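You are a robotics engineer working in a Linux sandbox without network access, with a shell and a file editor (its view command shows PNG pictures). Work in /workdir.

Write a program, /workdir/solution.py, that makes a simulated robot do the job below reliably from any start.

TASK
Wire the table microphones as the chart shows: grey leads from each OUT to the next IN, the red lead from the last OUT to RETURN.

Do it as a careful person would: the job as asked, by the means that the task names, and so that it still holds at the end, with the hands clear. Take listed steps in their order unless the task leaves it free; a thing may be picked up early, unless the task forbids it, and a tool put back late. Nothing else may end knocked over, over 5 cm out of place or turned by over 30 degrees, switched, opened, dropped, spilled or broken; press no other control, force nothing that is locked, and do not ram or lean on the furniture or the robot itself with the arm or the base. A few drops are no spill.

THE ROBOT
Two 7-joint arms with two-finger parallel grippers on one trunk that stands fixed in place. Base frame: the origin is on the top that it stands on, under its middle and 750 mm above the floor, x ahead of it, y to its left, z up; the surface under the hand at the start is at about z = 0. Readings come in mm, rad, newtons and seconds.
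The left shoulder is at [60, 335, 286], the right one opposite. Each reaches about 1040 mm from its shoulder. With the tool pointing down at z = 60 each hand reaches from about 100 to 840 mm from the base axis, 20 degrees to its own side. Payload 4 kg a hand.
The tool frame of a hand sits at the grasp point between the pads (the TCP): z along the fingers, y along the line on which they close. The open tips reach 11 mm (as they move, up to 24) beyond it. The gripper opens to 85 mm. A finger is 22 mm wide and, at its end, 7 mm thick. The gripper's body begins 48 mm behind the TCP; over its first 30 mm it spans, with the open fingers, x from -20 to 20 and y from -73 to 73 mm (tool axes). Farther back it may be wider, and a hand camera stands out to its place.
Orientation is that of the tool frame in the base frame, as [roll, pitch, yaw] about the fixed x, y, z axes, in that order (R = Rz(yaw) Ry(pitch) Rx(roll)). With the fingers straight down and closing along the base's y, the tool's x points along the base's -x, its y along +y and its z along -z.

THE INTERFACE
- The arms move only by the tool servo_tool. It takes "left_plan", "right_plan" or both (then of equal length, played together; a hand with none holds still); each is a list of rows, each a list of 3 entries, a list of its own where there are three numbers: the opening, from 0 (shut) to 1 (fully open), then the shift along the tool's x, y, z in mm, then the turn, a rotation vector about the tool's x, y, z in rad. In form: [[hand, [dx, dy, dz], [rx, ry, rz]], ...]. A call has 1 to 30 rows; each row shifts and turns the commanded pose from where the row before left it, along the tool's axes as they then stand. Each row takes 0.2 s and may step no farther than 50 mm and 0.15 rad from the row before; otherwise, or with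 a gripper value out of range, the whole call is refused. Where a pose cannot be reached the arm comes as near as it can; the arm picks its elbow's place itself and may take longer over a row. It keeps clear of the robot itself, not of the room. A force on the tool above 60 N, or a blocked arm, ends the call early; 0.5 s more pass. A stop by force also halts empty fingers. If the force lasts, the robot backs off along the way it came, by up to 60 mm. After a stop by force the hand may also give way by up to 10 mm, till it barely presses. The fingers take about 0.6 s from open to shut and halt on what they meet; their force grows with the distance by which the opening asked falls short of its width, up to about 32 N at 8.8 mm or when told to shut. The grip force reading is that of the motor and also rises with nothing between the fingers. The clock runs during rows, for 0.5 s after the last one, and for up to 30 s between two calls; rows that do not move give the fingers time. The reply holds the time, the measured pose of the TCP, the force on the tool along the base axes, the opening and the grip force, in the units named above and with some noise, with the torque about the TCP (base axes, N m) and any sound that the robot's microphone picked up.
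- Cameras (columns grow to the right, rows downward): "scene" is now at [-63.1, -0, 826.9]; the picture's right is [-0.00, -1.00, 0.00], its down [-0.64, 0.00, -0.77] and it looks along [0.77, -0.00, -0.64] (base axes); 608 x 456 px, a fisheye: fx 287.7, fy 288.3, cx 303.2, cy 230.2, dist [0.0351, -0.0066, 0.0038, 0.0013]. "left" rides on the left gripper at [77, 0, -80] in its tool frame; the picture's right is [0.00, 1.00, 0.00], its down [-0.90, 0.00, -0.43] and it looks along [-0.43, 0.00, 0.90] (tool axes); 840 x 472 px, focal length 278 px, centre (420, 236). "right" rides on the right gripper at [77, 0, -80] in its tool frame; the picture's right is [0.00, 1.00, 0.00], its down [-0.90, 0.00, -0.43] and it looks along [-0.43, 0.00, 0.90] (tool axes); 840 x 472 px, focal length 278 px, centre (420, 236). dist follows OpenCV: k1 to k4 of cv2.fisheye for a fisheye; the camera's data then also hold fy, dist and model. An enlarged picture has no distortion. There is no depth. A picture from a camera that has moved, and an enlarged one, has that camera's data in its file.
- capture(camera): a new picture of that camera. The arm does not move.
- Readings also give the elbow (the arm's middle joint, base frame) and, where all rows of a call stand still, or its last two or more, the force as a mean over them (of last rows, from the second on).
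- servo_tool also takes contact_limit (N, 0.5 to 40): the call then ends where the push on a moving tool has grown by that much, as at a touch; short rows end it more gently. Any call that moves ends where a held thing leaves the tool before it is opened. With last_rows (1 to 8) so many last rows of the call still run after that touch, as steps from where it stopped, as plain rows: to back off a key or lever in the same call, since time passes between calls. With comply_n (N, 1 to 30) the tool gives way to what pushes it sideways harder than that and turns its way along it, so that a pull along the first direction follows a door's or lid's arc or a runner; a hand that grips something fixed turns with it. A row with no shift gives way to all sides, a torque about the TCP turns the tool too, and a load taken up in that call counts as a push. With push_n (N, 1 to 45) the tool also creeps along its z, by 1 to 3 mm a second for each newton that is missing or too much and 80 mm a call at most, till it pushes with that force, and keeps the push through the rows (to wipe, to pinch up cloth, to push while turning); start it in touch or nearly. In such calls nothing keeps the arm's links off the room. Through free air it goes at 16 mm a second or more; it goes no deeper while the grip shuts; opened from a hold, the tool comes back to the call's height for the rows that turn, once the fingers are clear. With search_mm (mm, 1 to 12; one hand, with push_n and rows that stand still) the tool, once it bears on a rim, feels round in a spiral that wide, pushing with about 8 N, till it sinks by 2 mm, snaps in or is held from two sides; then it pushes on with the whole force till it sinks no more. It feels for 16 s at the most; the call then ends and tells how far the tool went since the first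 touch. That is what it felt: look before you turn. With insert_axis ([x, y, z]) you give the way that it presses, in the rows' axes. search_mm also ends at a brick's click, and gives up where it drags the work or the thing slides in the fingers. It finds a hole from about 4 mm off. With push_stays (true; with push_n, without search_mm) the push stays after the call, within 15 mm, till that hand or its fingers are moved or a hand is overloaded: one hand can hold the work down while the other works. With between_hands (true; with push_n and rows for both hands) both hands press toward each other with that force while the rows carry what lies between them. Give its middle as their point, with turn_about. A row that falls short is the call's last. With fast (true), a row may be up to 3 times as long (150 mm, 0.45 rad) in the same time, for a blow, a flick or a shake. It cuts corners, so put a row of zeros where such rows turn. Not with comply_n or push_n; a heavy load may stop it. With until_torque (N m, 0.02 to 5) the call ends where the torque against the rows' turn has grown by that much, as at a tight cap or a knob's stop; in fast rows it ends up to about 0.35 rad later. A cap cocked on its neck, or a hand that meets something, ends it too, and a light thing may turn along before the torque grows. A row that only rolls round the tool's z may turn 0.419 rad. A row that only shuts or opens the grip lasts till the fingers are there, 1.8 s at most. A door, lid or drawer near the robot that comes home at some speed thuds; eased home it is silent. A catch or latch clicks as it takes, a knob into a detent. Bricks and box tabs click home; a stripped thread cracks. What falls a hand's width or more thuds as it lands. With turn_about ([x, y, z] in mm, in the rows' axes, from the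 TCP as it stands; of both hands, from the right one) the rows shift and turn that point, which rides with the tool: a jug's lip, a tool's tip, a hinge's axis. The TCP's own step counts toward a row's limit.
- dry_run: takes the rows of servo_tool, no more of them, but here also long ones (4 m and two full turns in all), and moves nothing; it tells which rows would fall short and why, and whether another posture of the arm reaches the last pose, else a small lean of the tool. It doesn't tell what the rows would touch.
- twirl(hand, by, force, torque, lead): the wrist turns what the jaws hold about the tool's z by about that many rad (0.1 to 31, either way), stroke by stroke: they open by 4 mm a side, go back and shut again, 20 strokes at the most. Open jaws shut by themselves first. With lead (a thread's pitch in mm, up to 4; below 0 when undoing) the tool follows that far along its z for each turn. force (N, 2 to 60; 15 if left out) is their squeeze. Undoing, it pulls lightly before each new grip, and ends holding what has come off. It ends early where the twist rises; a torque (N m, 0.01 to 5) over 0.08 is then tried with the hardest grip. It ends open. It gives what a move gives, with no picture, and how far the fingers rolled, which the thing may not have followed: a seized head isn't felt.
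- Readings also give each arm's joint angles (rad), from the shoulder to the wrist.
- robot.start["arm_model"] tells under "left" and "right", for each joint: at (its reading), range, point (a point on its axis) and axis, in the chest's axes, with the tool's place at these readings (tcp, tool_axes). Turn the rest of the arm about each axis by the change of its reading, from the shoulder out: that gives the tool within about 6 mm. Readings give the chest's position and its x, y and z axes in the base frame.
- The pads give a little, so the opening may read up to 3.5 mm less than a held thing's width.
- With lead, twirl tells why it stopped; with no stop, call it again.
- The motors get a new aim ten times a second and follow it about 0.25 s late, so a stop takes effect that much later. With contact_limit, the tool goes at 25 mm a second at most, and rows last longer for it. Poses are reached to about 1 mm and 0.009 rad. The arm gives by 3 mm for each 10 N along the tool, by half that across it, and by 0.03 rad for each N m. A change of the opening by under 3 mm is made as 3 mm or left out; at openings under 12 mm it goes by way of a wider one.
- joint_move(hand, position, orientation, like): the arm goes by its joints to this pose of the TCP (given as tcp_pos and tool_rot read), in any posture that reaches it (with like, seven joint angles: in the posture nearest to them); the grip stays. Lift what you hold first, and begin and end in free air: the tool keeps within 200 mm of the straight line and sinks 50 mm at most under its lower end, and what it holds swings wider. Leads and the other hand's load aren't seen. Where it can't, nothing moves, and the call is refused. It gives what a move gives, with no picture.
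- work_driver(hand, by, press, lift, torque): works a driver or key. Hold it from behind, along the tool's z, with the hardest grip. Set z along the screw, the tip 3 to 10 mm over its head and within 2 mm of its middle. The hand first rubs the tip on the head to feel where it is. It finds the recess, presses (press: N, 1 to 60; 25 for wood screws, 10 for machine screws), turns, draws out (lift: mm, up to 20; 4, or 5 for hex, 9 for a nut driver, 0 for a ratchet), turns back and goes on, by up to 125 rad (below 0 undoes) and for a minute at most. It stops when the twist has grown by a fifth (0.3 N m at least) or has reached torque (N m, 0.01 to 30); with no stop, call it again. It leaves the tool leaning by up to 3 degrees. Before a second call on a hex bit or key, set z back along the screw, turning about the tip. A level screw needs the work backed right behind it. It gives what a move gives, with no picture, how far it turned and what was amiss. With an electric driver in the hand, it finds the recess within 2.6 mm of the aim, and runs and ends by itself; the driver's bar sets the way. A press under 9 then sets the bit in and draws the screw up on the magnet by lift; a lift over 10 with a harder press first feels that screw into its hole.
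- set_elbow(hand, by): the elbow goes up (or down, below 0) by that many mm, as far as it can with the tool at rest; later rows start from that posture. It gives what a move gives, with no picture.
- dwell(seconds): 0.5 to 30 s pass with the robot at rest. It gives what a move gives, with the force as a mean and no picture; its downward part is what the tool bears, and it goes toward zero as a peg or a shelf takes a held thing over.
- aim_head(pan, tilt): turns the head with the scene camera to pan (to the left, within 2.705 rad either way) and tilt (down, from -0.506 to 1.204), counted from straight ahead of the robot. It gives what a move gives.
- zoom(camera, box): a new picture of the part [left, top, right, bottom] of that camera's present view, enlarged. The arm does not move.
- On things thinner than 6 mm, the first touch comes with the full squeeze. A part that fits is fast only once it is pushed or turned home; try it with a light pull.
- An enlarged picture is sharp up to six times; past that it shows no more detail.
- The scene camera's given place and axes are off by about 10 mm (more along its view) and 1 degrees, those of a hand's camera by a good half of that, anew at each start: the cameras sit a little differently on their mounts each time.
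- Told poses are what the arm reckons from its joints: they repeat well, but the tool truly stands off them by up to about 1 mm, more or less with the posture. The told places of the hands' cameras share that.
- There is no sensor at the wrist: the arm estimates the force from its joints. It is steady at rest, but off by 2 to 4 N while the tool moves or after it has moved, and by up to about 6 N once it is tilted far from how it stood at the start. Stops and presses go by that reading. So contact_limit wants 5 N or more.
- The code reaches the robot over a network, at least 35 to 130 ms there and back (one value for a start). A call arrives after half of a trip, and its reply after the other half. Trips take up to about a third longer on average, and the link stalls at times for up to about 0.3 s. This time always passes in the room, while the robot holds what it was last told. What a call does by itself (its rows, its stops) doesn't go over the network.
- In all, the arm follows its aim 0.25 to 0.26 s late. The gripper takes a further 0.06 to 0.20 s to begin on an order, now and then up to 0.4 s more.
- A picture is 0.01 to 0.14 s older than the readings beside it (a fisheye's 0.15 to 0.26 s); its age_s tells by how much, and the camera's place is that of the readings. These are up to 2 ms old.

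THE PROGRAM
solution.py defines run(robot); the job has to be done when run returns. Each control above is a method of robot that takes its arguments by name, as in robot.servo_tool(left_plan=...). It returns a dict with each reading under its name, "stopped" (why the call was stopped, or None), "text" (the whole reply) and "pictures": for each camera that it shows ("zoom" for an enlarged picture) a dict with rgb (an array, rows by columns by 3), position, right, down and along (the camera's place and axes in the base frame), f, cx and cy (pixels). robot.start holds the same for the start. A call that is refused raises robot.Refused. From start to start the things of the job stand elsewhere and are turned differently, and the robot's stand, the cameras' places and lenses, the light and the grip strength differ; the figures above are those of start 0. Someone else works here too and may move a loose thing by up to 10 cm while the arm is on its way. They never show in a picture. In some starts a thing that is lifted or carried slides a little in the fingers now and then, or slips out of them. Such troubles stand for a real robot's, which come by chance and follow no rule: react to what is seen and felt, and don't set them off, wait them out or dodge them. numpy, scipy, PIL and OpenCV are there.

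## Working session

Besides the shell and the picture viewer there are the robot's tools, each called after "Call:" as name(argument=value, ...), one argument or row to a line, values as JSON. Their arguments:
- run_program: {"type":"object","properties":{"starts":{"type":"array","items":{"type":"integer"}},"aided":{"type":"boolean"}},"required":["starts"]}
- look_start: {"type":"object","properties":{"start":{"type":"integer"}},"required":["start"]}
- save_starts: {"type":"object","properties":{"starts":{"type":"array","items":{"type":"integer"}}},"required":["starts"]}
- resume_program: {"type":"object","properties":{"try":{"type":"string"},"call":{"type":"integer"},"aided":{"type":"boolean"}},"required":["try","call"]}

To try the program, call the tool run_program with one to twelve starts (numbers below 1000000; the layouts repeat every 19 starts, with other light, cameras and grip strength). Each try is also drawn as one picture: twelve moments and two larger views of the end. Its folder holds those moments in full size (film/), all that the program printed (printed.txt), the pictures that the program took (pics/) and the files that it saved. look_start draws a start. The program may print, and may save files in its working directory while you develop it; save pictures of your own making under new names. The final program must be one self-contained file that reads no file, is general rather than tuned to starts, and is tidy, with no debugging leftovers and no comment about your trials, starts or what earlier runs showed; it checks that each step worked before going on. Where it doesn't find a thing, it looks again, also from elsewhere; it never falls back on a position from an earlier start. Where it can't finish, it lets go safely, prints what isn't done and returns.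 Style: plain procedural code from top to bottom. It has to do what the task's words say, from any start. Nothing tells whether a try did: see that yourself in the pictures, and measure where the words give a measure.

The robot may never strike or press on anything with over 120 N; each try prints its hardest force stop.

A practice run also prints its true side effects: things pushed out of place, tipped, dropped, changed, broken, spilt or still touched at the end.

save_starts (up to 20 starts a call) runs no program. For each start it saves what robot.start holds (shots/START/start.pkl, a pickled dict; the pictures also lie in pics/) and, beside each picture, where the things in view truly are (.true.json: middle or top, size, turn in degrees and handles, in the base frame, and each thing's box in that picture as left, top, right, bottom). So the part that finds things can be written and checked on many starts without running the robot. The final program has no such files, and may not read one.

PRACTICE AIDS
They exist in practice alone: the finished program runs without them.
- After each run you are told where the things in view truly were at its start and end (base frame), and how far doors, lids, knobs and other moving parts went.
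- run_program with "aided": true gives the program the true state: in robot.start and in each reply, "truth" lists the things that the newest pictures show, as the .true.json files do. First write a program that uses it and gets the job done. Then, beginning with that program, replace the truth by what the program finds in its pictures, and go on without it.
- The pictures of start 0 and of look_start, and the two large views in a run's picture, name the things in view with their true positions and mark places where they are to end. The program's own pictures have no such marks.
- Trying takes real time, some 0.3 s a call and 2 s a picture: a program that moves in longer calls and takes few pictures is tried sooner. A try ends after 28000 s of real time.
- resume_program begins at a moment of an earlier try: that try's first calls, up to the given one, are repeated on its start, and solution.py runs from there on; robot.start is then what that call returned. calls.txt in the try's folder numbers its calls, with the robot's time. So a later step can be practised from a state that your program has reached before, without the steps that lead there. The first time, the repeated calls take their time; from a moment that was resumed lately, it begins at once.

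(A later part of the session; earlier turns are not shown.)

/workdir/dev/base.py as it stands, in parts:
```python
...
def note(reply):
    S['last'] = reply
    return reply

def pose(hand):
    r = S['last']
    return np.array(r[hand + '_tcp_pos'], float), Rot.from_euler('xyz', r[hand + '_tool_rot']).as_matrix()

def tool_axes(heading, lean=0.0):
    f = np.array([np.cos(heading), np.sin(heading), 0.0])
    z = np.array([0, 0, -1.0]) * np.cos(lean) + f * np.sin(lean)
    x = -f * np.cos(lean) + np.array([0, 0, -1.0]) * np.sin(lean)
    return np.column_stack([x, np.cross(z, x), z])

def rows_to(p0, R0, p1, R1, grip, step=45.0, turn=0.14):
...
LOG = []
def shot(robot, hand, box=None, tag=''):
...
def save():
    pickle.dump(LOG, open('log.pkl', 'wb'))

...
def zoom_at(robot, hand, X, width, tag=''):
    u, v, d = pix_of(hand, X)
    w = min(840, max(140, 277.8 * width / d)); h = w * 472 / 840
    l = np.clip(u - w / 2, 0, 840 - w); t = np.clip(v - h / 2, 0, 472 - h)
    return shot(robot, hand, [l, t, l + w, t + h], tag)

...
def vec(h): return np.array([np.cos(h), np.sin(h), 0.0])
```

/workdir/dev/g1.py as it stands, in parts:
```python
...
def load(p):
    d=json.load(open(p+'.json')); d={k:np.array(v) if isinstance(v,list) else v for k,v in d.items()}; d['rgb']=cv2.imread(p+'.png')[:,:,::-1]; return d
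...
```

View /workdir/pics/a.png

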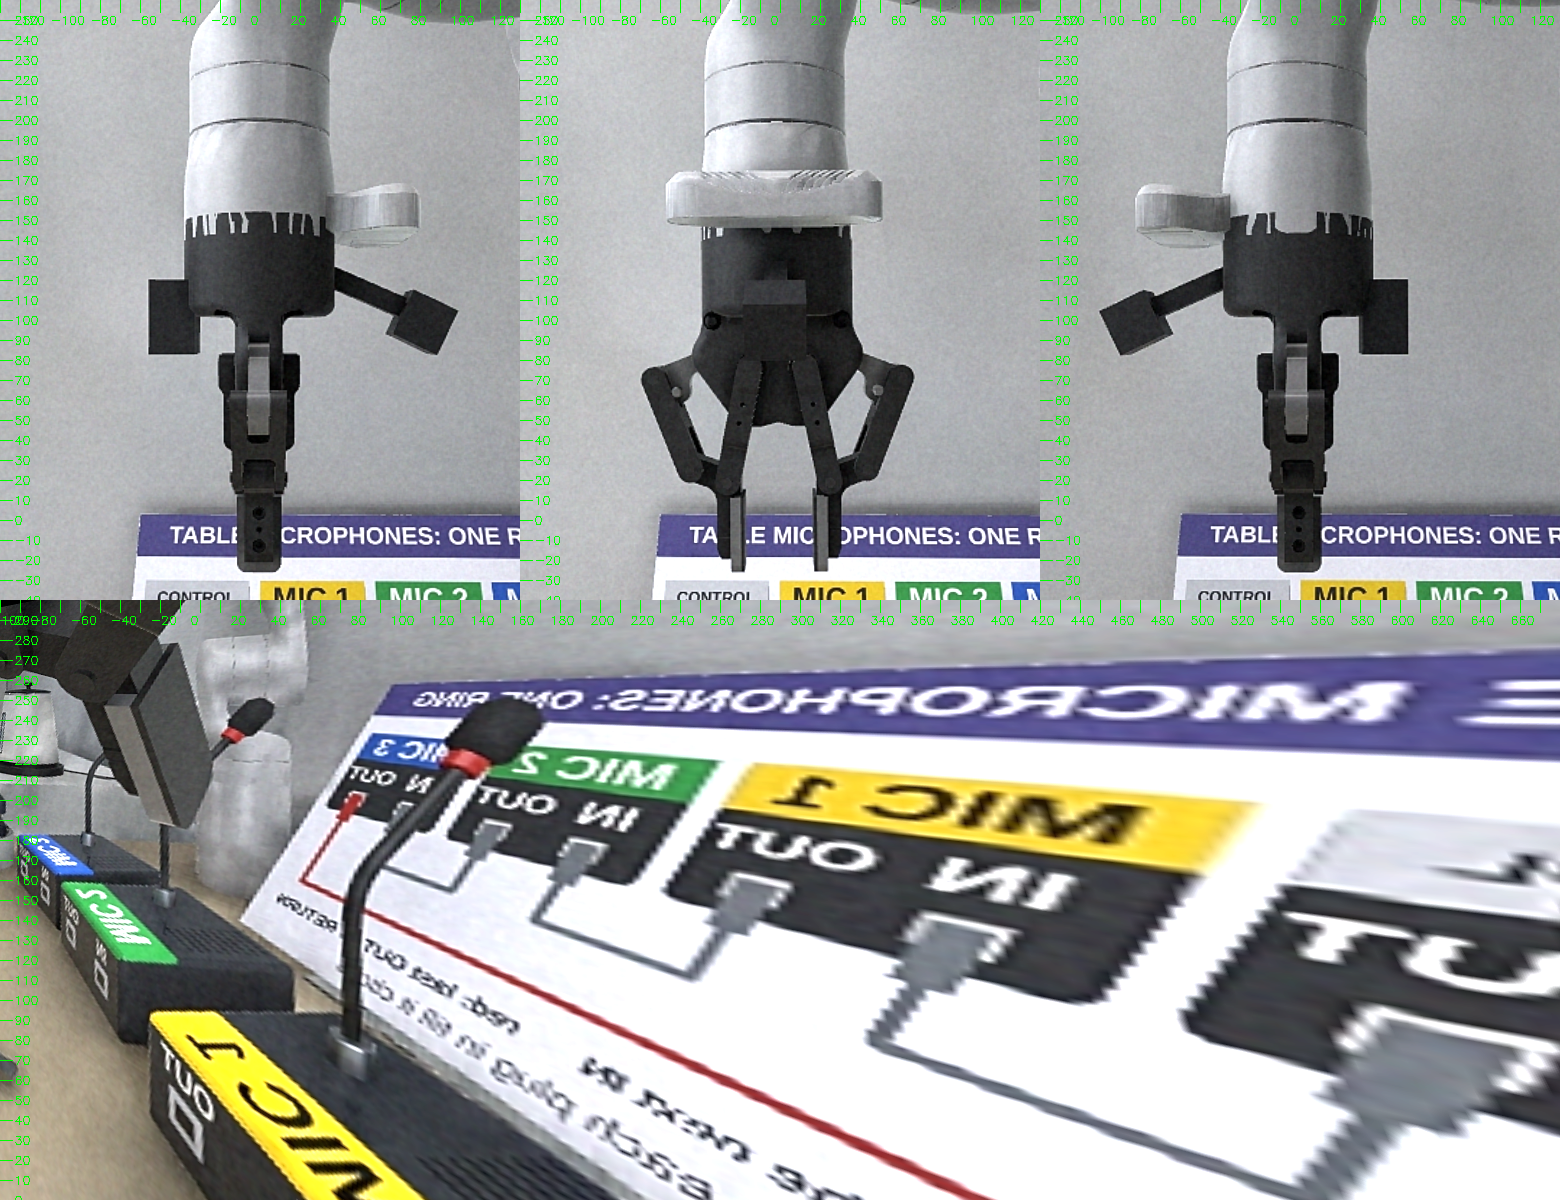

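```bash
cd /workdir; cat > dev/c1.py <<'E'
import pickle,cv2,numpy as np,json
from scipy.ndimage import map_coordinates
def proj(pic,X):
    Rc=np.array([pic['right'],pic['down'],pic['along']])
    c=(X-pic['position'])@Rc.T
    return np.stack([pic['f']*c[...,0]/c[...,2]+pic['cx']-.5,pic['f']*c[...,1]/c[...,2]+pic['cy']-.5],-1)
A=[];B=[]
for s in range(19):
  d=pickle.load(open(f'shots/{s}/start.pkl','rb'))
  for c in ('left','right'):
    pic=d['pictures'][c]; T=json.load(open(f'shots/{s}/pics/000_{c}.true.json'))['things']
    P=np.array([t['centre'] for t in T if t['name']=='grey plug'])
    if not len(P): continue
    q=proj(pic,P); k=np.argmin(np.hypot(q[:,0]-420,q[:,1]-150)); 
    x,y=int(np.clip(q[k,0]-90,0,660)),int(np.clip(q[k,1]-70,0,332))
    im=pic['rgb'][y:y+140,x:x+180]
    g=cv2.GaussianBlur(im.astype(np.float32),(0,0),0.8)
    l=np.log(g+8); br=l[...,2]-l[...,0]; 
    v=(br-np.median(br))/abs(np.median(br))
    A.append(np.hstack([im[:,:,::-1],cv2.applyColorMap(np.clip((br-np.median(br))*400+60,0,255).astype(np.uint8),cv2.COLORMAP_VIRIDIS)]))
    print(s,c,np.median(im.reshape(-1,3),0),round(float(np.median(br)),2),round(float(np.percentile(br,99)-np.median(br)),2))
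while len(A)%5: A.append(A[0]*0)
cv2.imwrite('pics/a.png',np.vstack([np.hstack(A[i:i+5]) for i in range(0,len(A),5)]))
E
python3 dev/c1.py
```

```text
0 left [122. 115. 101.] -0.18 0.29
0 right [138. 131. 112.] -0.2 0.31
1 left [177. 165. 143.] -0.2 0.28
1 right [179. 172. 152.] -0.16 0.26
2 left [196. 177. 148.] -0.26 0.26
2 right [179. 155. 123.] -0.35 0.26
3 left [156. 150. 136.] -0.13 0.25
3 right [125. 118. 108.] -0.13 0.35
4 left [195. 182. 159.] -0.2 0.27
4 right [166. 152. 131.] -0.22 0.28
5 left [135. 134. 114.] -0.16 0.29
5 right [119. 112.  94.] -0.22 0.29
6 left [121. 113.  92.] -0.25 0.3
6 right [156. 136. 107.] -0.36 0.29
7 left [151. 148. 132.] -0.13 0.29
7 right [160. 146. 130.] -0.19 0.31
8 left [148. 135. 114.] -0.24 0.3
8 right [117. 109.  91.] -0.24 0.33
9 left [121. 115. 100.] -0.17 0.31
9 right [142. 133. 112.] -0.2 0.3
10 left [135. 129. 112.] -0.17 0.3
10 right [140. 132. 113.] -0.16 0.31
11 left [174. 162. 138.] -0.22 0.26
11 right [188. 160. 128.] -0.38 1.27
12 left [142. 131. 108.] -0.26 0.27
12 right [155. 150. 128.] -0.17 0.29
13 left [156. 147. 129.] -0.19 0.33
13 right [168. 160. 143.] -0.15 0.27
14 left [168. 156. 139.] -0.18 0.27
14 right [149. 139. 126.] -0.15 0.26
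15 left [203. 205. 185.] -0.06 0.25
15 right [152. 155. 143.] -0.06 0.28
16 left [171. 157. 136.] -0.22 0.28
16 right [145. 139. 118.] -0.21 0.28
17 left [137. 133. 115.] -0.15 0.28
17 right [121. 119. 101.] -0.21 1.51
18 left [196. 179. 154.] -0.23 0.23
18 right [171. 162. 143.] -0.17 0.29
```

View /workdir/pics/a.png

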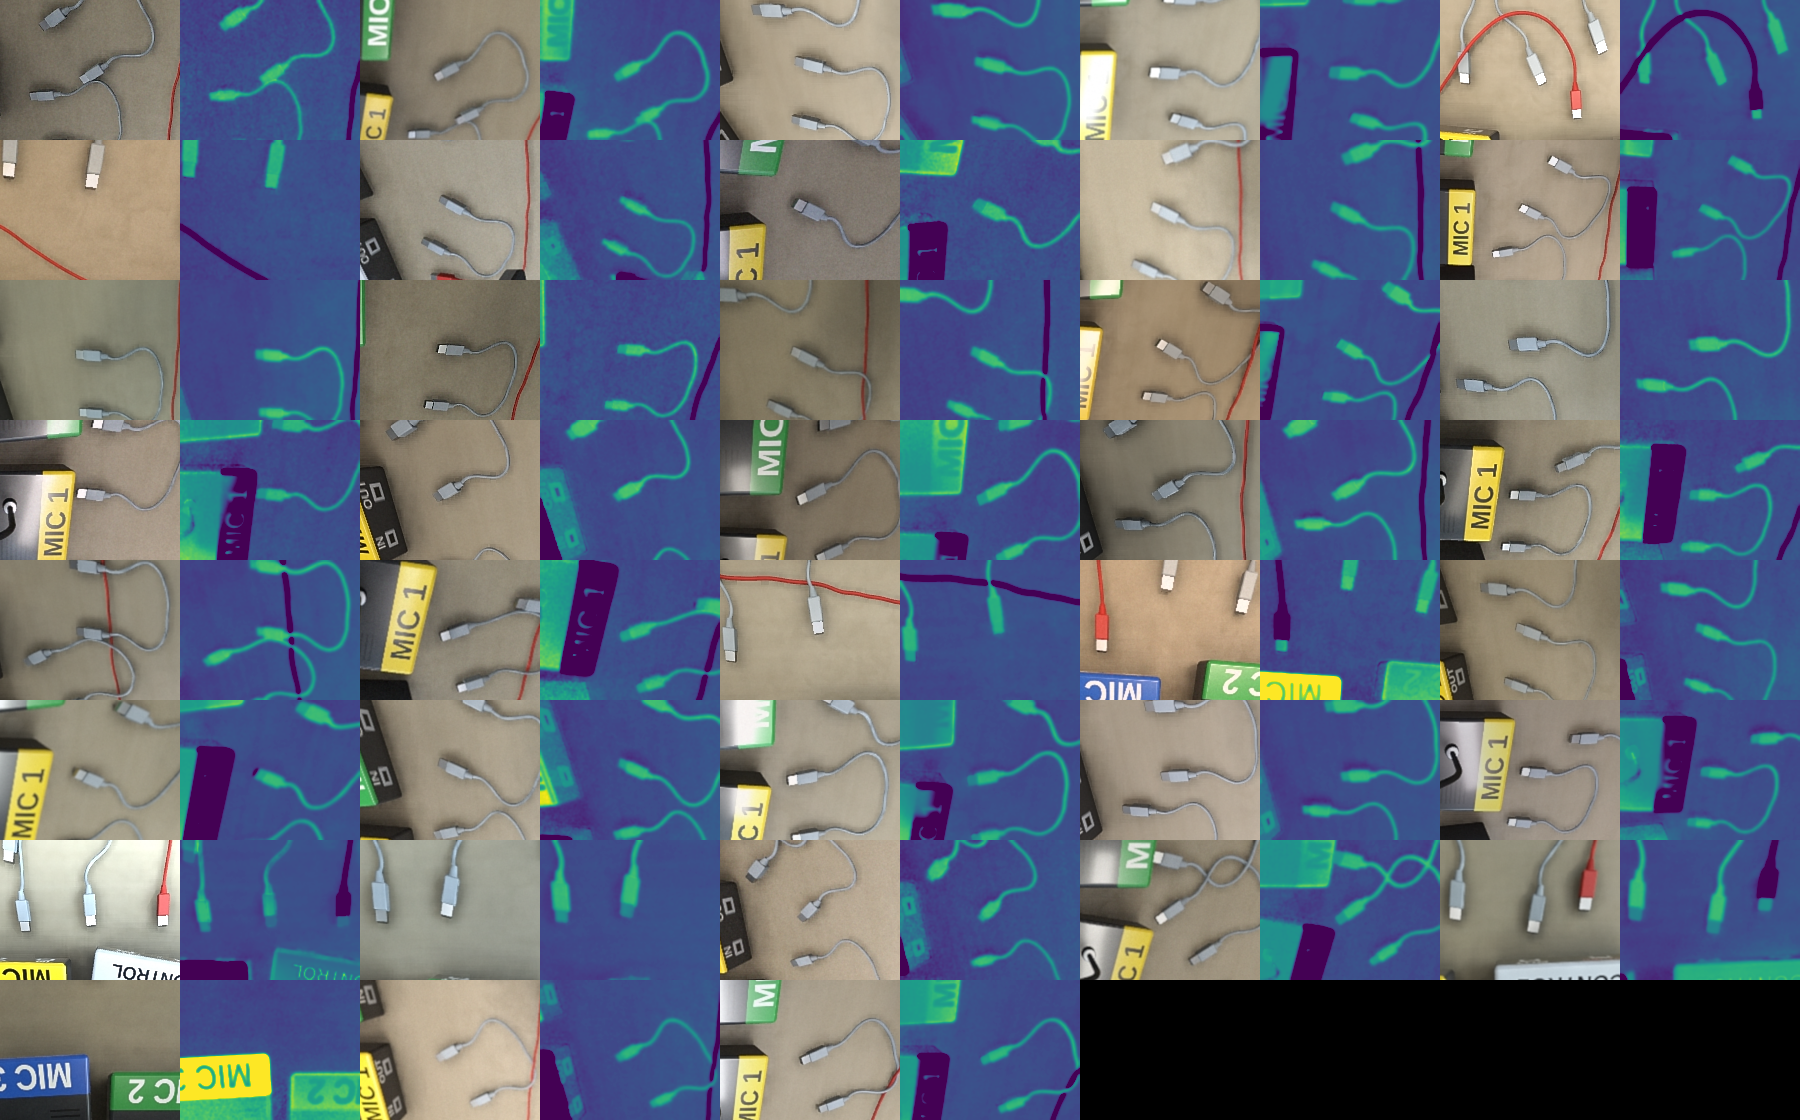

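```bash
cd /workdir; cat > dev/k1.py <<'E'
import pickle,numpy as np,glob,cv2
from scipy.spatial.transform import Rotation as Rot
np.set_printoptions(precision=2,suppress=True,linewidth=200)
for s in range(0,19,2):
    d=pickle.load(open(f'shots/{s}/start.pkl','rb'))
    o=[]
    for c in ('left','right'):
        R=Rot.from_euler('xyz',d[c+'_tool_rot']).as_matrix(); pic=d['pictures'][c]
        o+=[R.T@(pic['position']-d[c+'_tcp_pos']),1000*(R.T@pic['along']), np.array(d[c+'_tcp_pos'])-np.array(d['arm_model'][c]['tcp'])-d['chest position']]
    print(s,*o)
for run in ('008','005'):
  for l in pickle.load(open(glob.glob(f'runs/{run}*/log.pkl')[0],'rb')):
    pic=l['pic']; print(run,l['tag'],l['R'].T@(pic['position']-l['p']),1000*l['R'].T@pic['along'])
ims=[pickle.load(open(f'shots/{s}/start.pkl','rb'))['pictures'][c]['rgb'][260:460,200:640,::-1] for s in (0,1,2,3,4,5) for c in('left','right')]
cv2.imwrite('pics/a.png',np.vstack([np.hstack(ims[i:i+4]) for i in range(0,12,4)]))
E
python3 dev/k1.py
```

```text
0 [ 75.74   0.53 -80.95] [-428.9    -0.08  903.36] [ 0.  -0.2  0.2] [ 77.8    0.32 -79.2 ] [-429.1     0.81  903.2 ] [0.  0.2 0.2]
2 [ 77.64  -0.32 -81.06] [-429.39   -1.09  903.16] [-0.   0.1 -0.1] [ 76.22  -0.39 -79.68] [-429.9    -0.48  902.83] [ 0.1 -0.1 -0.1]
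4 [ 77.9   -0.76 -80.6 ] [-430.5     1.94  902.6 ] [-0.2  0.1 -0.2] [ 76.    -0.09 -79.1 ] [-429.1     1.79  903.3 ] [ 0.1 -0.2 -0.1]
6 [ 76.1   -0.92 -80.8 ] [-430.1    -1.31  902.8 ] [0.2 0.  0. ] [ 76.91   1.1  -79.7 ] [-429.4    -1.18  903.1 ] [-0.1 -0.1 -0.1]
8 [ 78.14   0.67 -80.76] [-429.12    1.05  903.16] [ 0.  -0.3  0.2] [ 76.7   -0.75 -79.4 ] [-429.6     0.68  903.  ] [-0.1 -0.2  0.1]
10 [ 75.5   -0.62 -78.5 ] [-431.3     1.66  902.2 ] [-0.1  0.2  0. ] [ 76.9   0.8 -79.7] [-431.5     0.72  902.2 ] [-0.2 -0.  -0.2]
12 [ 78.2    0.48 -81.  ] [-430.9    -1.81  902.4 ] [ 0.2  0.  -0.2] [ 76.5   -0.79 -79.4 ] [-430.9    -0.31  902.5 ] [0.1 0.  0. ]
14 [ 75.74   0.29 -80.75] [-429.9    -0.29  902.86] [-0.3 -0.1 -0.1] [ 77.54   0.5  -79.66] [-428.69    1.38  903.46] [-0.2  0.   0. ]
16 [ 77.84  -0.5  -80.66] [-431.6     0.75  902.16] [ 0. -0. -0.] [ 76.44   0.02 -79.15] [-432.4     0.44  901.67] [0.1 0.1 0.2]
18 [ 76.5    0.62 -80.4 ] [-429.6     1.32  903.  ] [ 0.  -0.1  0.2] [ 77.5   -0.21 -79.8 ] [-429.      0.58  903.3 ] [-0.1  0.  -0.1]
008 hand [ 75.96   1.2  -80.83] [-430.46    1.06  902.63]
008 hand [ 76.04   1.26 -80.75] [-431.27   -0.74  902.24]
008 hand [ 76.     1.26 -80.66] [-431.27   -0.74  902.24]
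008 neck [ 76.99   0.92 -81.08] [-432.15    0.68  901.81]
005 pre [ 76.53   1.28 -81.04] [-431.57   -1.7   902.17]
005 pre [ 76.87   1.61 -81.02] [-430.54   -1.89  902.66]
005 held [ 76.72   1.5  -80.97] [-430.52   -1.34  902.6 ]
005 front [ 76.48   1.5  -81.1 ] [-429.54   -1.14  903.14]
005 front [ 76.56   1.62 -81.12] [-429.57   -1.14  903.05]
005 near [ 76.59   1.23 -81.23] [-430.36   -0.2   902.64]
005 in [ 76.62   1.1  -81.2 ] [-429.87    0.17  902.86]
005 after [ 76.38   1.73 -81.09] [-431.8    -0.59  901.99]
005 after [ 76.47   1.02 -80.65] [-429.85   -0.59  902.85]
```

View /workdir/pics/a.png

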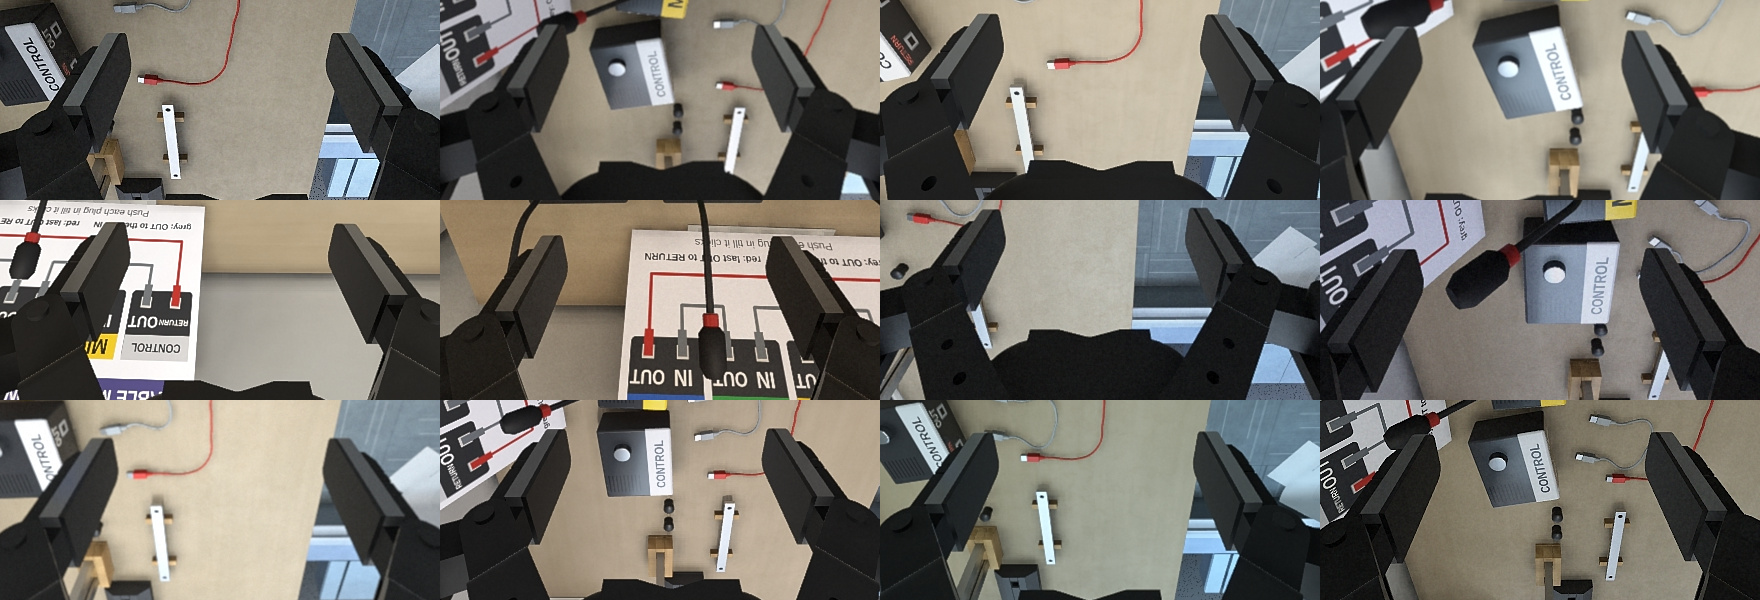

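```bash
cd /workdir; cat > dev/e7.py <<'E'
CMD = {}
def go(robot, hand, p, R, grip, step=45.0, tail=0):
    p0, R0 = CMD.get(hand) or pose(hand)
    rows = rows_to(p0, R0, np.array(p, float), R, grip, step) + [[grip, [0,0,0], [0,0,0]]] * tail
    for i in range(0, len(rows), 30):
        r = note(robot.servo_tool(**{hand + '_plan': rows[i:i + 30]}))
    CMD[hand] = (np.array(p, float), R)
    p1, R1 = pose(hand)
    print('  d', np.round(p - p0), 'err', np.round(p1 - p, 2), np.round(1000 * Rot.from_matrix(R1 @ R.T).as_rotvec()), r['stopped'])
def run(robot):
    note(robot.start)
    t = [t for t in robot.start['truth'] if t['name'].startswith('yellow')][0]
    hb = np.radians(t['yaw'] + 90); T = np.array(t['centre']) - 82.5 * vec(hb); T[2] = 30
    hand = 'left'
    famA = abs(np.sin(hb)) > .7
    p, R = pose('right'); go(robot, 'right', [330, -260, 420], R, 1.0)
    R = tool_axes(hb, 0.0)
    if famA:
        note(robot.joint_move(hand='left', position=(T - 170 * vec(hb) + [0,0,200]).tolist(), orientation=Rot.from_matrix(R).as_euler('xyz').tolist()))
    go(robot, hand, T - 190 * vec(hb) + [0,0,50], R, 1.0, tail=2)
    shot(robot, hand, [220, 230, 620, 455], 'fingers')
    go(robot, hand, T - 190 * vec(hb) + [0,0,50], R, 0.18, tail=4)
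    shot(robot, hand, [320, 230, 520, 400], 'fingers')
    for dh, lean, dist, z in [(0, 0.8, 80, 90), (0, 0.25, 70, 70), (0.5, 0.6, 80, 80), (0.5, 0.1, 80, 70), (-0.4, 0.6, 80, 80), (-0.4, 0.1, 80, 70), (0, 0.5, 150, 120)]:
        h = hb + dh + (0 if famA else 0.2)
        p = T - dist * vec(h); p[2] = z
        go(robot, hand, p, tool_axes(h, lean), 1.0, tail=3)
        zoom_at(robot, hand, T, 150, 'mic1')
    LOG[-1]['box'] = (T, hb)
    if t['centre'][0] in (467.0, 477.0):
        p = T - 100 * vec(hb) + [0, 0, 40]; R = tool_axes(hb, 0.25)
        for k in range(2):
            go(robot, hand, p + [0, 0, 30], R, 0.2)
            go(robot, hand, p, R, 0.2)
            go(robot, hand, p, R, 0.2, tail=3)
            for j in range(1, 5):
                go(robot, hand, p + vec(hb) * 8 * j, R, 0.2, step=[8, 2][k])
            for j in range(1, 5):
                go(robot, hand, p + vec(hb) * 32 + [0, 0, 0.5 * j], R, 0.2)
    save()
E
cat dev/base.py dev/e7.py > solution.py
```

```text
(no output)
```

Call:
run_program(
  starts=[0,1,2,3,11,15],
  aided=true,
)

```text
start 0: the program ran to its end; ended at 58 s after 42 calls; force stops 0; side effects: none; picture: runs/009_start0/film.png
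truly, at the start (base frame, mm): short grey lead middle [541.0, 98.0, 3.0]; grey plug middle [591.0, 24.0, 7.0], turned -176.0 degrees; grey plug middle [501.0, 18.0, 7.0], turned -176.0 degrees; short grey lead middle [387.0, 139.0, 3.0]; grey plug middle [466.0, 96.0, 7.0], turned -149.0 degrees; grey plug middle [389.0, 49.0, 7.0], turned -149.0 degrees; short grey lead middle [200.0, 137.0, 3.0]; grey plug middle [243.0, 61.0, 7.0], turned -178.0 degrees; grey plug middle [153.0, 58.0, 7.0], turned -178.0 degrees; long red lead middle [459.0, 207.0, 2.0]; red plug middle [754.0, 43.0, 7.0], turned 172.0 degrees; red plug middle [130.0, 131.0, 7.0], turned 172.0 degrees; green table microphone middle [296.0, -133.0, 126.0], turned 179.0 degrees; yellow table microphone middle [467.0, -134.0, 126.0], turned 172.0 degrees; wiring chart middle [376.0, -333.0, 133.0], turned 179.0 degrees; blue table microphone middle [138.0, -127.0, 126.0], turned 173.0 degrees
truly, at the end (base frame, mm): short grey lead middle [541.0, 98.0, 3.0]; grey plug middle [591.0, 24.0, 7.0], turned -176.0 degrees; grey plug middle [501.0, 18.0, 7.0], turned -176.0 degrees; short grey lead middle [387.0, 139.0, 3.0]; grey plug middle [466.0, 96.0, 7.0], turned -149.0 degrees; grey plug middle [389.0, 49.0, 7.0], turned -149.0 degrees; short grey lead middle [200.0, 137.0, 3.0]; grey plug middle [243.0, 61.0, 7.0], turned -178.0 degrees; grey plug middle [153.0, 58.0, 7.0], turned -178.0 degrees; long red lead middle [459.0, 207.0, 2.0]; red plug middle [754.0, 43.0, 7.0], turned 172.0 degrees; red plug middle [130.0, 131.0, 7.0], turned 172.0 degrees; yellow table microphone middle [467.0, -134.0, 126.0], turned 172.0 degrees; green table microphone middle [296.0, -133.0, 126.0], turned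 179.0 degrees; control unit middle [671.0, -149.0, 39.0], turned -170.0 degrees; wiring chart middle [376.0, -333.0, 133.0], turned 179.0 degrees
  d [ -32. -158.   66.] err [ 0.2 -0.2  0.1] [0. 0. 0.] None
  d [   3.   19. -150.] err [ 0.48 -0.15  0.  ] [0. 2. 2.] None
  d [0. 0. 0.] err [ 0.38 -0.15 -0.1 ] [0. 2. 2.] None
  d [ -15. -109.   10.] err [ 0.58 -0.12 -0.1 ] [ 1. -5. -5.] None
  d [ -1. -10. -20.] err [ 0.48 -0.12  0.3 ] [-3.  1. -0.] None
  d [-38.   6.  10.] err [ 0.23 -0.26  0.2 ] [-0.  0. -2.] None
  d [  0.   0. -10.] err [ 0.43 -0.26 -0.2 ] [-4. -2. -1.] None
  d [69. -6. 10.] err [ 0.61 -0.03  0.2 ] [ 0. -2.  2.] None
  d [  0.   0. -10.] err [ 0.51 -0.83  0.1 ] [0. 1. 2.] None
  d [-20.  80.  50.] err [ 0.74 -0.74  0.3 ] [ 4. -4. -1.] None
  d [ -7. -50. -20.] err [ 0.5  -0.12  0.1 ] [-1. -3.  1.] None
  d [  0.   0. -30.] err [ 0.3  -0.52  0.2 ] [-3. -3.  1.] None
  d [0. 0. 0.] err [ 0.   -0.32  0.  ] [-1. -3.  1.] None
  d [-1. -8.  0.] err [ 0.41 -0.1   0.  ] [-1. -3.  1.] None
  d [-1. -8.  0.] err [ 0.03 -0.98 -0.1 ] [-1. -3.  1.] None
  d [-1. -8.  0.] err [ 0.64 -0.76 -0.1 ] [-1. -3.  1.] None
  d [-1. -8.  0.] err [-0.05 -1.04 -0.1 ] [-1. -2.  0.] None
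  d [0. 0. 0.] err [ 0.15 -0.74 -0.2 ] [-1. -3.  1.] None
  d [0. 0. 0.] err [ 0.25 -0.54  0.4 ] [-1. -3.  1.] None
  d [0. 0. 0.] err [ 0.25 -0.54 -0.2 ] [-1. -3.  1.] None
  d [0. 0. 0.] err [ 0.35 -0.54  0.2 ] [-1. -3.  1.] None
  d [ 4. 32. 28.] err [ 0.2  -0.32  0.1 ] [-1. -3. -1.] None
  d [  0.   0. -30.] err [ 0.8  -0.02 -0.5 ] [-0. -0. -0.] None
  d [0. 0. 0.] err [ 0.6  -0.12  0.2 ] [-0. -2. -2.] None
  d [-1. -8.  0.] err [ 0.71 -0.6  -0.1 ] [-0. -2. -2.] None
  d [-1. -8.  0.] err [ 0.53 -0.78  0.3 ] [-0. -2. -2.] None
  d [-1. -8.  0.] err [ 0.44 -0.36  0.  ] [-0. -2. -2.] None
  d [-1. -8.  0.] err [ 0.35 -1.34 -0.3 ] [-0. -2. -2.] None
  d [0. 0. 0.] err [ 0.45 -1.14  0.1 ] [-0. -2.  0.] None
  d [0. 0. 0.] err [ 0.45 -1.14 -0.5 ] [-0. -2. -2.] None
  d [0. 0. 0.] err [ 0.65 -1.04  0.2 ] [-0. -2.  0.] None
  d [0. 0. 0.] err [ 0.55 -1.04 -0.4 ] [-0. -2. -2.] None

start 1: the program ran to its end; ended at 35 s after 20 calls; force stops 0; side effects: none; picture: runs/009_start1/film.png
truly, at the start (base frame, mm): short grey lead middle [585.0, 112.0, 3.0]; grey plug middle [607.0, 26.0, 7.0], turned 164.0 degrees; grey plug middle [520.0, 50.0, 7.0], turned 164.0 degrees; short grey lead middle [409.0, 91.0, 3.0]; grey plug middle [451.0, 12.0, 7.0], turned 178.0 degrees; grey plug middle [361.0, 15.0, 7.0], turned 178.0 degrees; short grey lead middle [173.0, 113.0, 3.0]; grey plug middle [242.0, 56.0, 7.0], turned -159.0 degrees; grey plug middle [158.0, 25.0, 7.0], turned -159.0 degrees; long red lead middle [442.0, 249.0, 2.0]; red plug middle [766.0, 155.0, 7.0], turned -175.0 degrees; red plug middle [138.0, 102.0, 7.0], turned -175.0 degrees; yellow table microphone middle [480.0, -149.0, 126.0], turned -179.0 degrees; wiring chart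 middle [397.0, -339.0, 133.0], turned -180.0 degrees; green table microphone middle [307.0, -144.0, 126.0], turned -179.0 degrees; control unit middle [678.0, -145.0, 39.0], turned -165.0 degrees
truly, at the end (base frame, mm): short grey lead middle [585.0, 112.0, 3.0]; grey plug middle [607.0, 26.0, 7.0], turned 164.0 degrees; grey plug middle [520.0, 50.0, 7.0], turned 164.0 degrees; short grey lead middle [409.0, 91.0, 3.0]; grey plug middle [451.0, 12.0, 7.0], turned 178.0 degrees; grey plug middle [361.0, 15.0, 7.0], turned 178.0 degrees; short grey lead middle [173.0, 113.0, 3.0]; grey plug middle [242.0, 56.0, 7.0], turned -159.0 degrees; grey plug middle [158.0, 25.0, 7.0], turned -159.0 degrees; long red lead middle [442.0, 249.0, 2.0]; red plug middle [766.0, 155.0, 7.0], turned -175.0 degrees; red plug middle [138.0, 102.0, 7.0], turned -175.0 degrees; yellow table microphone middle [480.0, -149.0, 126.0], turned -179.0 degrees; green table microphone middle [307.0, -144.0, 126.0], turned -179.0 degrees; control unit middle [678.0, -145.0, 39.0], turned -165.0 degrees; wiring chart middle [397.0, -339.0, 133.0], turned -180.0 degrees
  d [-109. -123.  128.] err [-0.3  1.  -0.4] [ 4. -5.  0.] None
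  d [  -0.   20. -150.] err [ 0.46 -0.36 -0.2 ] [-2. -4.  4.] None
  d [0. 0. 0.] err [ 0.46 -0.36 -0.2 ] [-2. -4.  4.] None
  d [   2. -110.   10.] err [1.44 0.02 0.6 ] [-5. -3.  4.] None
  d [  0. -10. -20.] err [ 1.56 -0.08  0.4 ] [-7. -2.  6.] None
  d [-38.  -0.  10.] err [ 1.11 -0.51  0.2 ] [-5. -5.  8.] None
  d [  0.   0. -10.] err [ 1.31 -0.31  0.3 ] [-6. -4.  8.] None
  d [69.  5. 10.] err [1.38 0.2  0.5 ] [-5. -7.  8.] None
  d [  0.   0. -10.] err [ 1.78 -0.1   0.7 ] [-9. -1.  9.] None
  d [-32.  76.  50.] err [ 0.56 -0.26  0.4 ] [-3. -3.  9.] None

start 2: the program ran to its end; ended at 48 s after 41 calls; force stops 0; side effects: none; picture: runs/009_start2/film.png
truly, at the start (base frame, mm): short grey lead middle [227.0, 162.0, 3.0]; grey plug middle [278.0, 235.0, 7.0], turned -65.0 degrees; grey plug middle [316.0, 153.0, 7.0], turned -65.0 degrees; short grey lead middle [233.0, 18.0, 3.0]; grey plug middle [314.0, 56.0, 7.0], turned -95.0 degrees; grey plug middle [306.0, -34.0, 7.0], turned -95.0 degrees; short grey lead middle [172.0, -191.0, 3.0]; grey plug middle [254.0, -156.0, 7.0], turned -97.0 degrees; grey plug middle [244.0, -245.0, 7.0], turned -97.0 degrees; long red lead middle [328.0, -108.0, 4.0]; red plug middle [360.0, 210.0, 7.0], turned -85.0 degrees; red plug middle [418.0, -417.0, 7.0], turned -85.0 degrees; green table microphone middle [488.0, -147.0, 126.0], turned -90.0 degrees; blue table microphone middle [488.0, -322.0, 126.0], turned -89.0 degrees; control unit middle [488.0, 225.0, 39.0], turned -80.0 degrees; yellow table microphone middle [477.0, 24.0, 126.0], turned -95.0 degrees
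truly, at the end (base frame, mm): short grey lead middle [227.0, 162.0, 3.0]; grey plug middle [278.0, 235.0, 7.0], turned -65.0 degrees; grey plug middle [316.0, 153.0, 7.0], turned -65.0 degrees; short grey lead middle [233.0, 18.0, 3.0]; grey plug middle [314.0, 56.0, 7.0], turned -95.0 degrees; grey plug middle [306.0, -34.0, 7.0], turned -95.0 degrees; short grey lead middle [172.0, -191.0, 3.0]; grey plug middle [254.0, -156.0, 7.0], turned -97.0 degrees; grey plug middle [244.0, -245.0, 7.0], turned -97.0 degrees; long red lead middle [328.0, -108.0, 4.0]; red plug middle [360.0, 210.0, 7.0], turned -85.0 degrees; red plug middle [418.0, -417.0, 7.0], turned -85.0 degrees; yellow table microphone middle [477.0, 24.0, 126.0], turned -95.0 degrees; green table microphone middle [488.0, -147.0, 126.0], turned -90.0 degrees; control unit middle [488.0, 225.0, 39.0], turned -80.0 degrees; black knob middle [410.0, 375.0, 13.0], turned 90.0 degrees
  d [-79. -49. 128.] err [ 0.6  0.4 -0.2] [ 1. -4.  0.] None
  d [-212. -145. -282.] err [-0.24  0.55 -0.2 ] [ 5. -2. -1.] None
  d [0. 0. 0.] err [-0.14  0.55 -0.1 ] [ 3. -2. -1.] None
  d [110. -26.  10.] err [0.38 0.21 0.2 ] [ 3. -1. -1.] None
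  d [ 10.   1. -20.] err [ 0.44 -0.12  0.  ] [ 1. -3. -1.] None
  d [  4. -38.  10.] err [0.93 0.52 0.  ] [ 2. -0. -2.] None
  d [  0.   0. -10.] err [1.03 0.02 0.7 ] [-1. -1. -1.] None
  d [-11.  69.  10.] err [0.91 0.14 0.  ] [0. 3. 0.] None
  d [  0.   0. -10.] err [0.81 0.44 0.  ] [ 4.  1. -2.] None
  d [-72. -40.  50.] err [0.63 0.18 0.7 ] [-6.  0.  3.] None
  d [ 49.  26. -20.] err [0.71 0.09 0.  ] [-0.  3.  4.] None
  d [  0.   0. -30.] err [ 0.41 -0.61 -0.3 ] [-0.  3.  5.] None
  d [0. 0. 0.] err [ 0.51 -0.21 -0.1 ] [-0.  3.  5.] None
  d [ 8. -1.  0.] err [ 0.74 -0.11 -0.2 ] [-0.  3.  5.] None
  d [ 8. -1.  0.] err [ 0.77  0.29 -0.2 ] [2. 3. 5.] None
  d [ 8. -1.  0.] err [ 1.   -0.41 -0.5 ] [-0.  3.  5.] None
  d [ 8. -1.  0.] err [ 0.83  0.18 -0.2 ] [2. 3. 5.] None
  d [0. 0. 0.] err [0.93 0.08 0.4 ] [ 1. -0.  6.] None
  d [0. 0. 0.] err [ 0.93  0.08 -0.3 ] [-0.  2.  6.] None
  d [0. 0. 0.] err [0.73 0.18 0.7 ] [-0.  1.  6.] None
  d [0. 0. 0.] err [0.73 0.18 0.1 ] [1. 2. 5.] None
  d [-32.   3.  28.] err [ 0.41 -0.01  0.4 ] [-2. -1.  5.] None
  d [  0.   0. -30.] err [ 0.91  0.59 -0.2 ] [2. 2. 7.] None
  d [0. 0. 0.] err [0.81 0.49 0.2 ] [-0.  2.  6.] None
  d [ 8. -1.  0.] err [1.34 0.59 0.6 ] [-0.  2.  6.] None
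  d [ 8. -1.  0.] err [0.77 0.49 0.5 ] [-0.  2.  6.] None
  d [ 8. -1.  0.] err [1.1  0.59 0.5 ] [-0.  2.  6.] None
  d [ 8. -1.  0.] err [ 0.73  0.18 -0.3 ] [-0.  2.  6.] None
  d [0. 0. 0.] err [ 0.63 -0.02 -0.6 ] [-0.  2.  6.] None
  d [0. 0. 0.] err [ 0.83 -0.12  0.1 ] [1. 1. 5.] None
  d [0. 0. 0.] err [ 0.73 -0.12 -0.5 ] [-0.  2.  6.] None
  d [0. 0. 0.] err [1.03 0.18 0.3 ] [ 1. -0.  6.] None

start 3: the program ran to its end; ended at 27 s after 20 calls; force stops 0; side effects: none; picture: runs/009_start3/film.png
truly, at the start (base frame, mm): short grey lead middle [646.0, 109.0, 3.0]; grey plug middle [638.0, 20.0, 7.0], turned 145.0 degrees; grey plug middle [565.0, 73.0, 7.0], turned 145.0 degrees; short grey lead middle [405.0, 99.0, 3.0]; grey plug middle [416.0, 10.0, 7.0], turned 157.0 degrees; grey plug middle [333.0, 46.0, 7.0], turned 157.0 degrees; short grey lead middle [198.0, 156.0, 3.0]; grey plug middle [275.0, 111.0, 7.0], turned -151.0 degrees; grey plug middle [197.0, 67.0, 7.0], turned -151.0 degrees; long red lead middle [417.0, 196.0, 2.0]; red plug middle [703.0, 16.0, 7.0], turned 169.0 degrees; red plug middle [85.0, 138.0, 7.0], turned 169.0 degrees; wiring chart middle [410.0, -331.0, 133.0], turned -179.0 degrees; yellow table microphone middle [489.0, -139.0, 126.0], turned -175.0 degrees; green table microphone middle [303.0, -138.0, 126.0], turned 177.0 degrees; control unit middle [664.0, -130.0, 39.0], turned -180.0 degrees
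truly, at the end (base frame, mm): short grey lead middle [646.0, 109.0, 3.0]; grey plug middle [638.0, 20.0, 7.0], turned 145.0 degrees; grey plug middle [565.0, 73.0, 7.0], turned 145.0 degrees; short grey lead middle [405.0, 99.0, 3.0]; grey plug middle [416.0, 10.0, 7.0], turned 157.0 degrees; grey plug middle [333.0, 46.0, 7.0], turned 157.0 degrees; short grey lead middle [198.0, 156.0, 3.0]; grey plug middle [275.0, 111.0, 7.0], turned -151.0 degrees; grey plug middle [197.0, 67.0, 7.0], turned -151.0 degrees; long red lead middle [417.0, 196.0, 2.0]; red plug middle [703.0, 16.0, 7.0], turned 169.0 degrees; red plug middle [85.0, 138.0, 7.0], turned 169.0 degrees; yellow table microphone middle [489.0, -139.0, 126.0], turned -175.0 degrees; green table microphone middle [303.0, -138.0, 126.0], turned 177.0 degrees; control unit middle [664.0, -130.0, 39.0], turned -180.0 degrees; wiring chart middle [410.0, -331.0, 133.0], turned -179.0 degrees
  d [-95. -85. 138.] err [-0.1  0.7  0.3] [ 3. -4.  1.] None
  d [  -2.   20. -150.] err [-0.75  0.64 -0.3 ] [-0.  2. -0.] None
  d [0. 0. 0.] err [-0.85  0.74 -0.4 ] [-0.  2. -0.] None
  d [  10. -110.   10.] err [-0.44  0.42 -0.6 ] [2. 3. 1.] None
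  d [  1. -10. -20.] err [-0.81  0.18  0.4 ] [2. 4. 2.] None
  d [-38.  -3.  10.] err [-0.98  0.22 -0.5 ] [5. 2. 2.] None
  d [  0.   0. -10.] err [-0.68  0.92  0.1 ] [-3.  2.  1.] None
  d [69. 10. 10.] err [-0.62  0.79  0.2 ] [1. 0. 2.] None
  d [  0.   0. -10.] err [-1.02  0.09 -0.6 ] [ 0.  4. -0.] None
  d [-38.  73.  50.] err [-0.74  0.18  0.5 ] [3. 2. 0.] None

start 11: the program ran to its end; ended at 25 s after 19 calls; force stops 0; side effects: none; picture: runs/009_start11/film.png
truly, at the start (base frame, mm): short grey lead middle [217.0, 106.0, 4.0]; grey plug middle [279.0, 166.0, 7.0], turned -82.0 degrees; grey plug middle [309.0, 57.0, 7.0], turned -97.0 degrees; short grey lead middle [247.0, -37.0, 5.0]; grey plug middle [324.0, 10.0, 7.0], turned -88.0 degrees; grey plug middle [325.0, -84.0, 7.0], turned -91.0 degrees; short grey lead middle [237.0, -161.0, 6.0]; grey plug middle [324.0, -132.0, 7.0], turned -99.0 degrees; grey plug middle [303.0, -218.0, 7.0], turned -99.0 degrees; long red lead middle [265.0, 30.0, 2.0]; red plug middle [416.0, 333.0, 7.0], turned -95.0 degrees; red plug middle [363.0, -295.0, 7.0], turned -95.0 degrees; blue table microphone middle [492.0, -297.0, 126.0], turned -93.0 degrees; control unit middle [462.0, 221.0, 39.0], turned -90.0 degrees; green table microphone middle [483.0, -122.0, 126.0], turned -94.0 degrees; yellow table microphone middle [496.0, 31.0, 126.0], turned -90.0 degrees
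truly, at the end (base frame, mm): short grey lead middle [217.0, 106.0, 4.0]; grey plug middle [279.0, 166.0, 7.0], turned -82.0 degrees; grey plug middle [309.0, 57.0, 7.0], turned -97.0 degrees; short grey lead middle [247.0, -37.0, 5.0]; grey plug middle [324.0, 10.0, 7.0], turned -88.0 degrees; grey plug middle [325.0, -84.0, 7.0], turned -91.0 degrees; short grey lead middle [237.0, -161.0, 6.0]; grey plug middle [324.0, -132.0, 7.0], turned -99.0 degrees; grey plug middle [303.0, -218.0, 7.0], turned -99.0 degrees; long red lead middle [265.0, 30.0, 2.0]; red plug middle [416.0, 333.0, 7.0], turned -95.0 degrees; red plug middle [363.0, -295.0, 7.0], turned -95.0 degrees; yellow table microphone middle [496.0, 31.0, 126.0], turned -90.0 degrees; green table microphone middle [483.0, -122.0, 126.0], turned -94.0 degrees; control unit middle [462.0, 221.0, 39.0], turned -90.0 degrees; blue table microphone middle [492.0, -297.0, 126.0], turned -93.0 degrees
  d [-156.  -15.  111.] err [-0.7  0.1  0.2] [ 1. -3. -2.] None
  d [-190. -170. -235.] err [-0.2  0.9 -0.7] [-1. -2.  3.] None
  d [0. 0. 0.] err [ 0.   0.1 -0.5] [-3. -3. -2.] None
  d [112. -16.  10.] err [ 0.31 -0.01 -0.7 ] [-4. -2. -3.] None
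  d [ 10.   2. -20.] err [ 1.    0.01 -0.4 ] [-1. -0. -2.] None
  d [  7. -38.  10.] err [ 0.19  0.14 -0.9 ] [ 4. -2. -2.] None
  d [  0.   0. -10.] err [ 0.29  0.24 -0.1 ] [-1. -5.  1.] None
  d [-17.  67.  10.] err [ 0.21 -0.29 -0.2 ] [-3.  1. -5.] None
  d [  0.   0. -10.] err [ 0.51 -0.29 -0.3 ] [-1. -1.  4.] None
  d [-69. -46.  50.] err [0.31 0.2  0.1 ] [-1. -3. -1.] None

start 15: the program ran to its end; ended at 26 s after 19 calls; force stops 0; side effects: none; picture: runs/009_start15/film.png
truly, at the start (base frame, mm): short grey lead middle [272.0, 95.0, 3.0]; grey plug middle [346.0, 127.0, 7.0], turned -86.0 degrees; grey plug middle [353.0, 37.0, 7.0], turned -88.0 degrees; short grey lead middle [188.0, 3.0, 3.0]; grey plug middle [274.0, 31.0, 7.0], turned -102.0 degrees; grey plug middle [252.0, -60.0, 7.0], turned -104.0 degrees; short grey lead middle [232.0, -207.0, 5.0]; grey plug middle [305.0, -178.0, 7.0], turned -103.0 degrees; grey plug middle [311.0, -255.0, 7.0], turned -94.0 degrees; long red lead middle [234.0, -93.0, 3.0]; red plug middle [346.0, 224.0, 7.0], turned -88.0 degrees; red plug middle [360.0, -406.0, 7.0], turned -91.0 degrees; green table microphone middle [478.0, -146.0, 126.0], turned -96.0 degrees; blue table microphone middle [485.0, -311.0, 126.0], turned -85.0 degrees; yellow table microphone middle [493.0, 32.0, 126.0], turned -91.0 degrees; control unit middle [471.0, 204.0, 39.0], turned -99.0 degrees
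truly, at the end (base frame, mm): short grey lead middle [272.0, 95.0, 3.0]; grey plug middle [346.0, 127.0, 7.0], turned -86.0 degrees; grey plug middle [353.0, 37.0, 7.0], turned -88.0 degrees; short grey lead middle [188.0, 3.0, 3.0]; grey plug middle [274.0, 31.0, 7.0], turned -102.0 degrees; grey plug middle [252.0, -60.0, 7.0], turned -104.0 degrees; short grey lead middle [232.0, -207.0, 5.0]; grey plug middle [305.0, -178.0, 7.0], turned -103.0 degrees; grey plug middle [311.0, -255.0, 7.0], turned -94.0 degrees; long red lead middle [234.0, -93.0, 3.0]; red plug middle [346.0, 224.0, 7.0], turned -88.0 degrees; red plug middle [360.0, -406.0, 7.0], turned -91.0 degrees; yellow table microphone middle [493.0, 32.0, 126.0], turned -91.0 degrees; green table microphone middle [478.0, -146.0, 126.0], turned -96.0 degrees; control unit middle [471.0, 204.0, 39.0], turned -99.0 degrees; blue table microphone middle [485.0, -311.0, 126.0], turned -85.0 degrees
  d [-107. -117.  130.] err [-0.9 -0.3  0.2] [ 2. -6.  0.] None
  d [-217. -106. -270.] err [-0.34 -0.26 -0.8 ] [-0.  4.  4.] None
  d [0. 0. 0.] err [-0.04 -0.36 -0.6 ] [-1.  4. -1.] None
  d [111. -18.  10.] err [ 0.16 -0.52 -0.8 ] [-4. -2. -4.] None
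  d [ 10.   2. -20.] err [ 0.62 -0.23 -0.4 ] [1. 0. 3.] None
  d [  7. -38.  10.] err [ 0.36 -0.28 -0.4 ] [-3.  4. -2.] None
  d [  0.   0. -10.] err [ 0.36 -0.28 -0.5 ] [ 2.  0. -2.] None
  d [-16.  68.  10.] err [ 0.4 -0.4 -0.4] [-2.  3.  3.] None
  d [  0.   0. -10.] err [ 0.5 -0.3 -0.4] [ 2.  2. -2.] None
  d [-69. -44.  50.] err [ 0.4  -0.51  0.  ] [-2. -5.  3.] None
```

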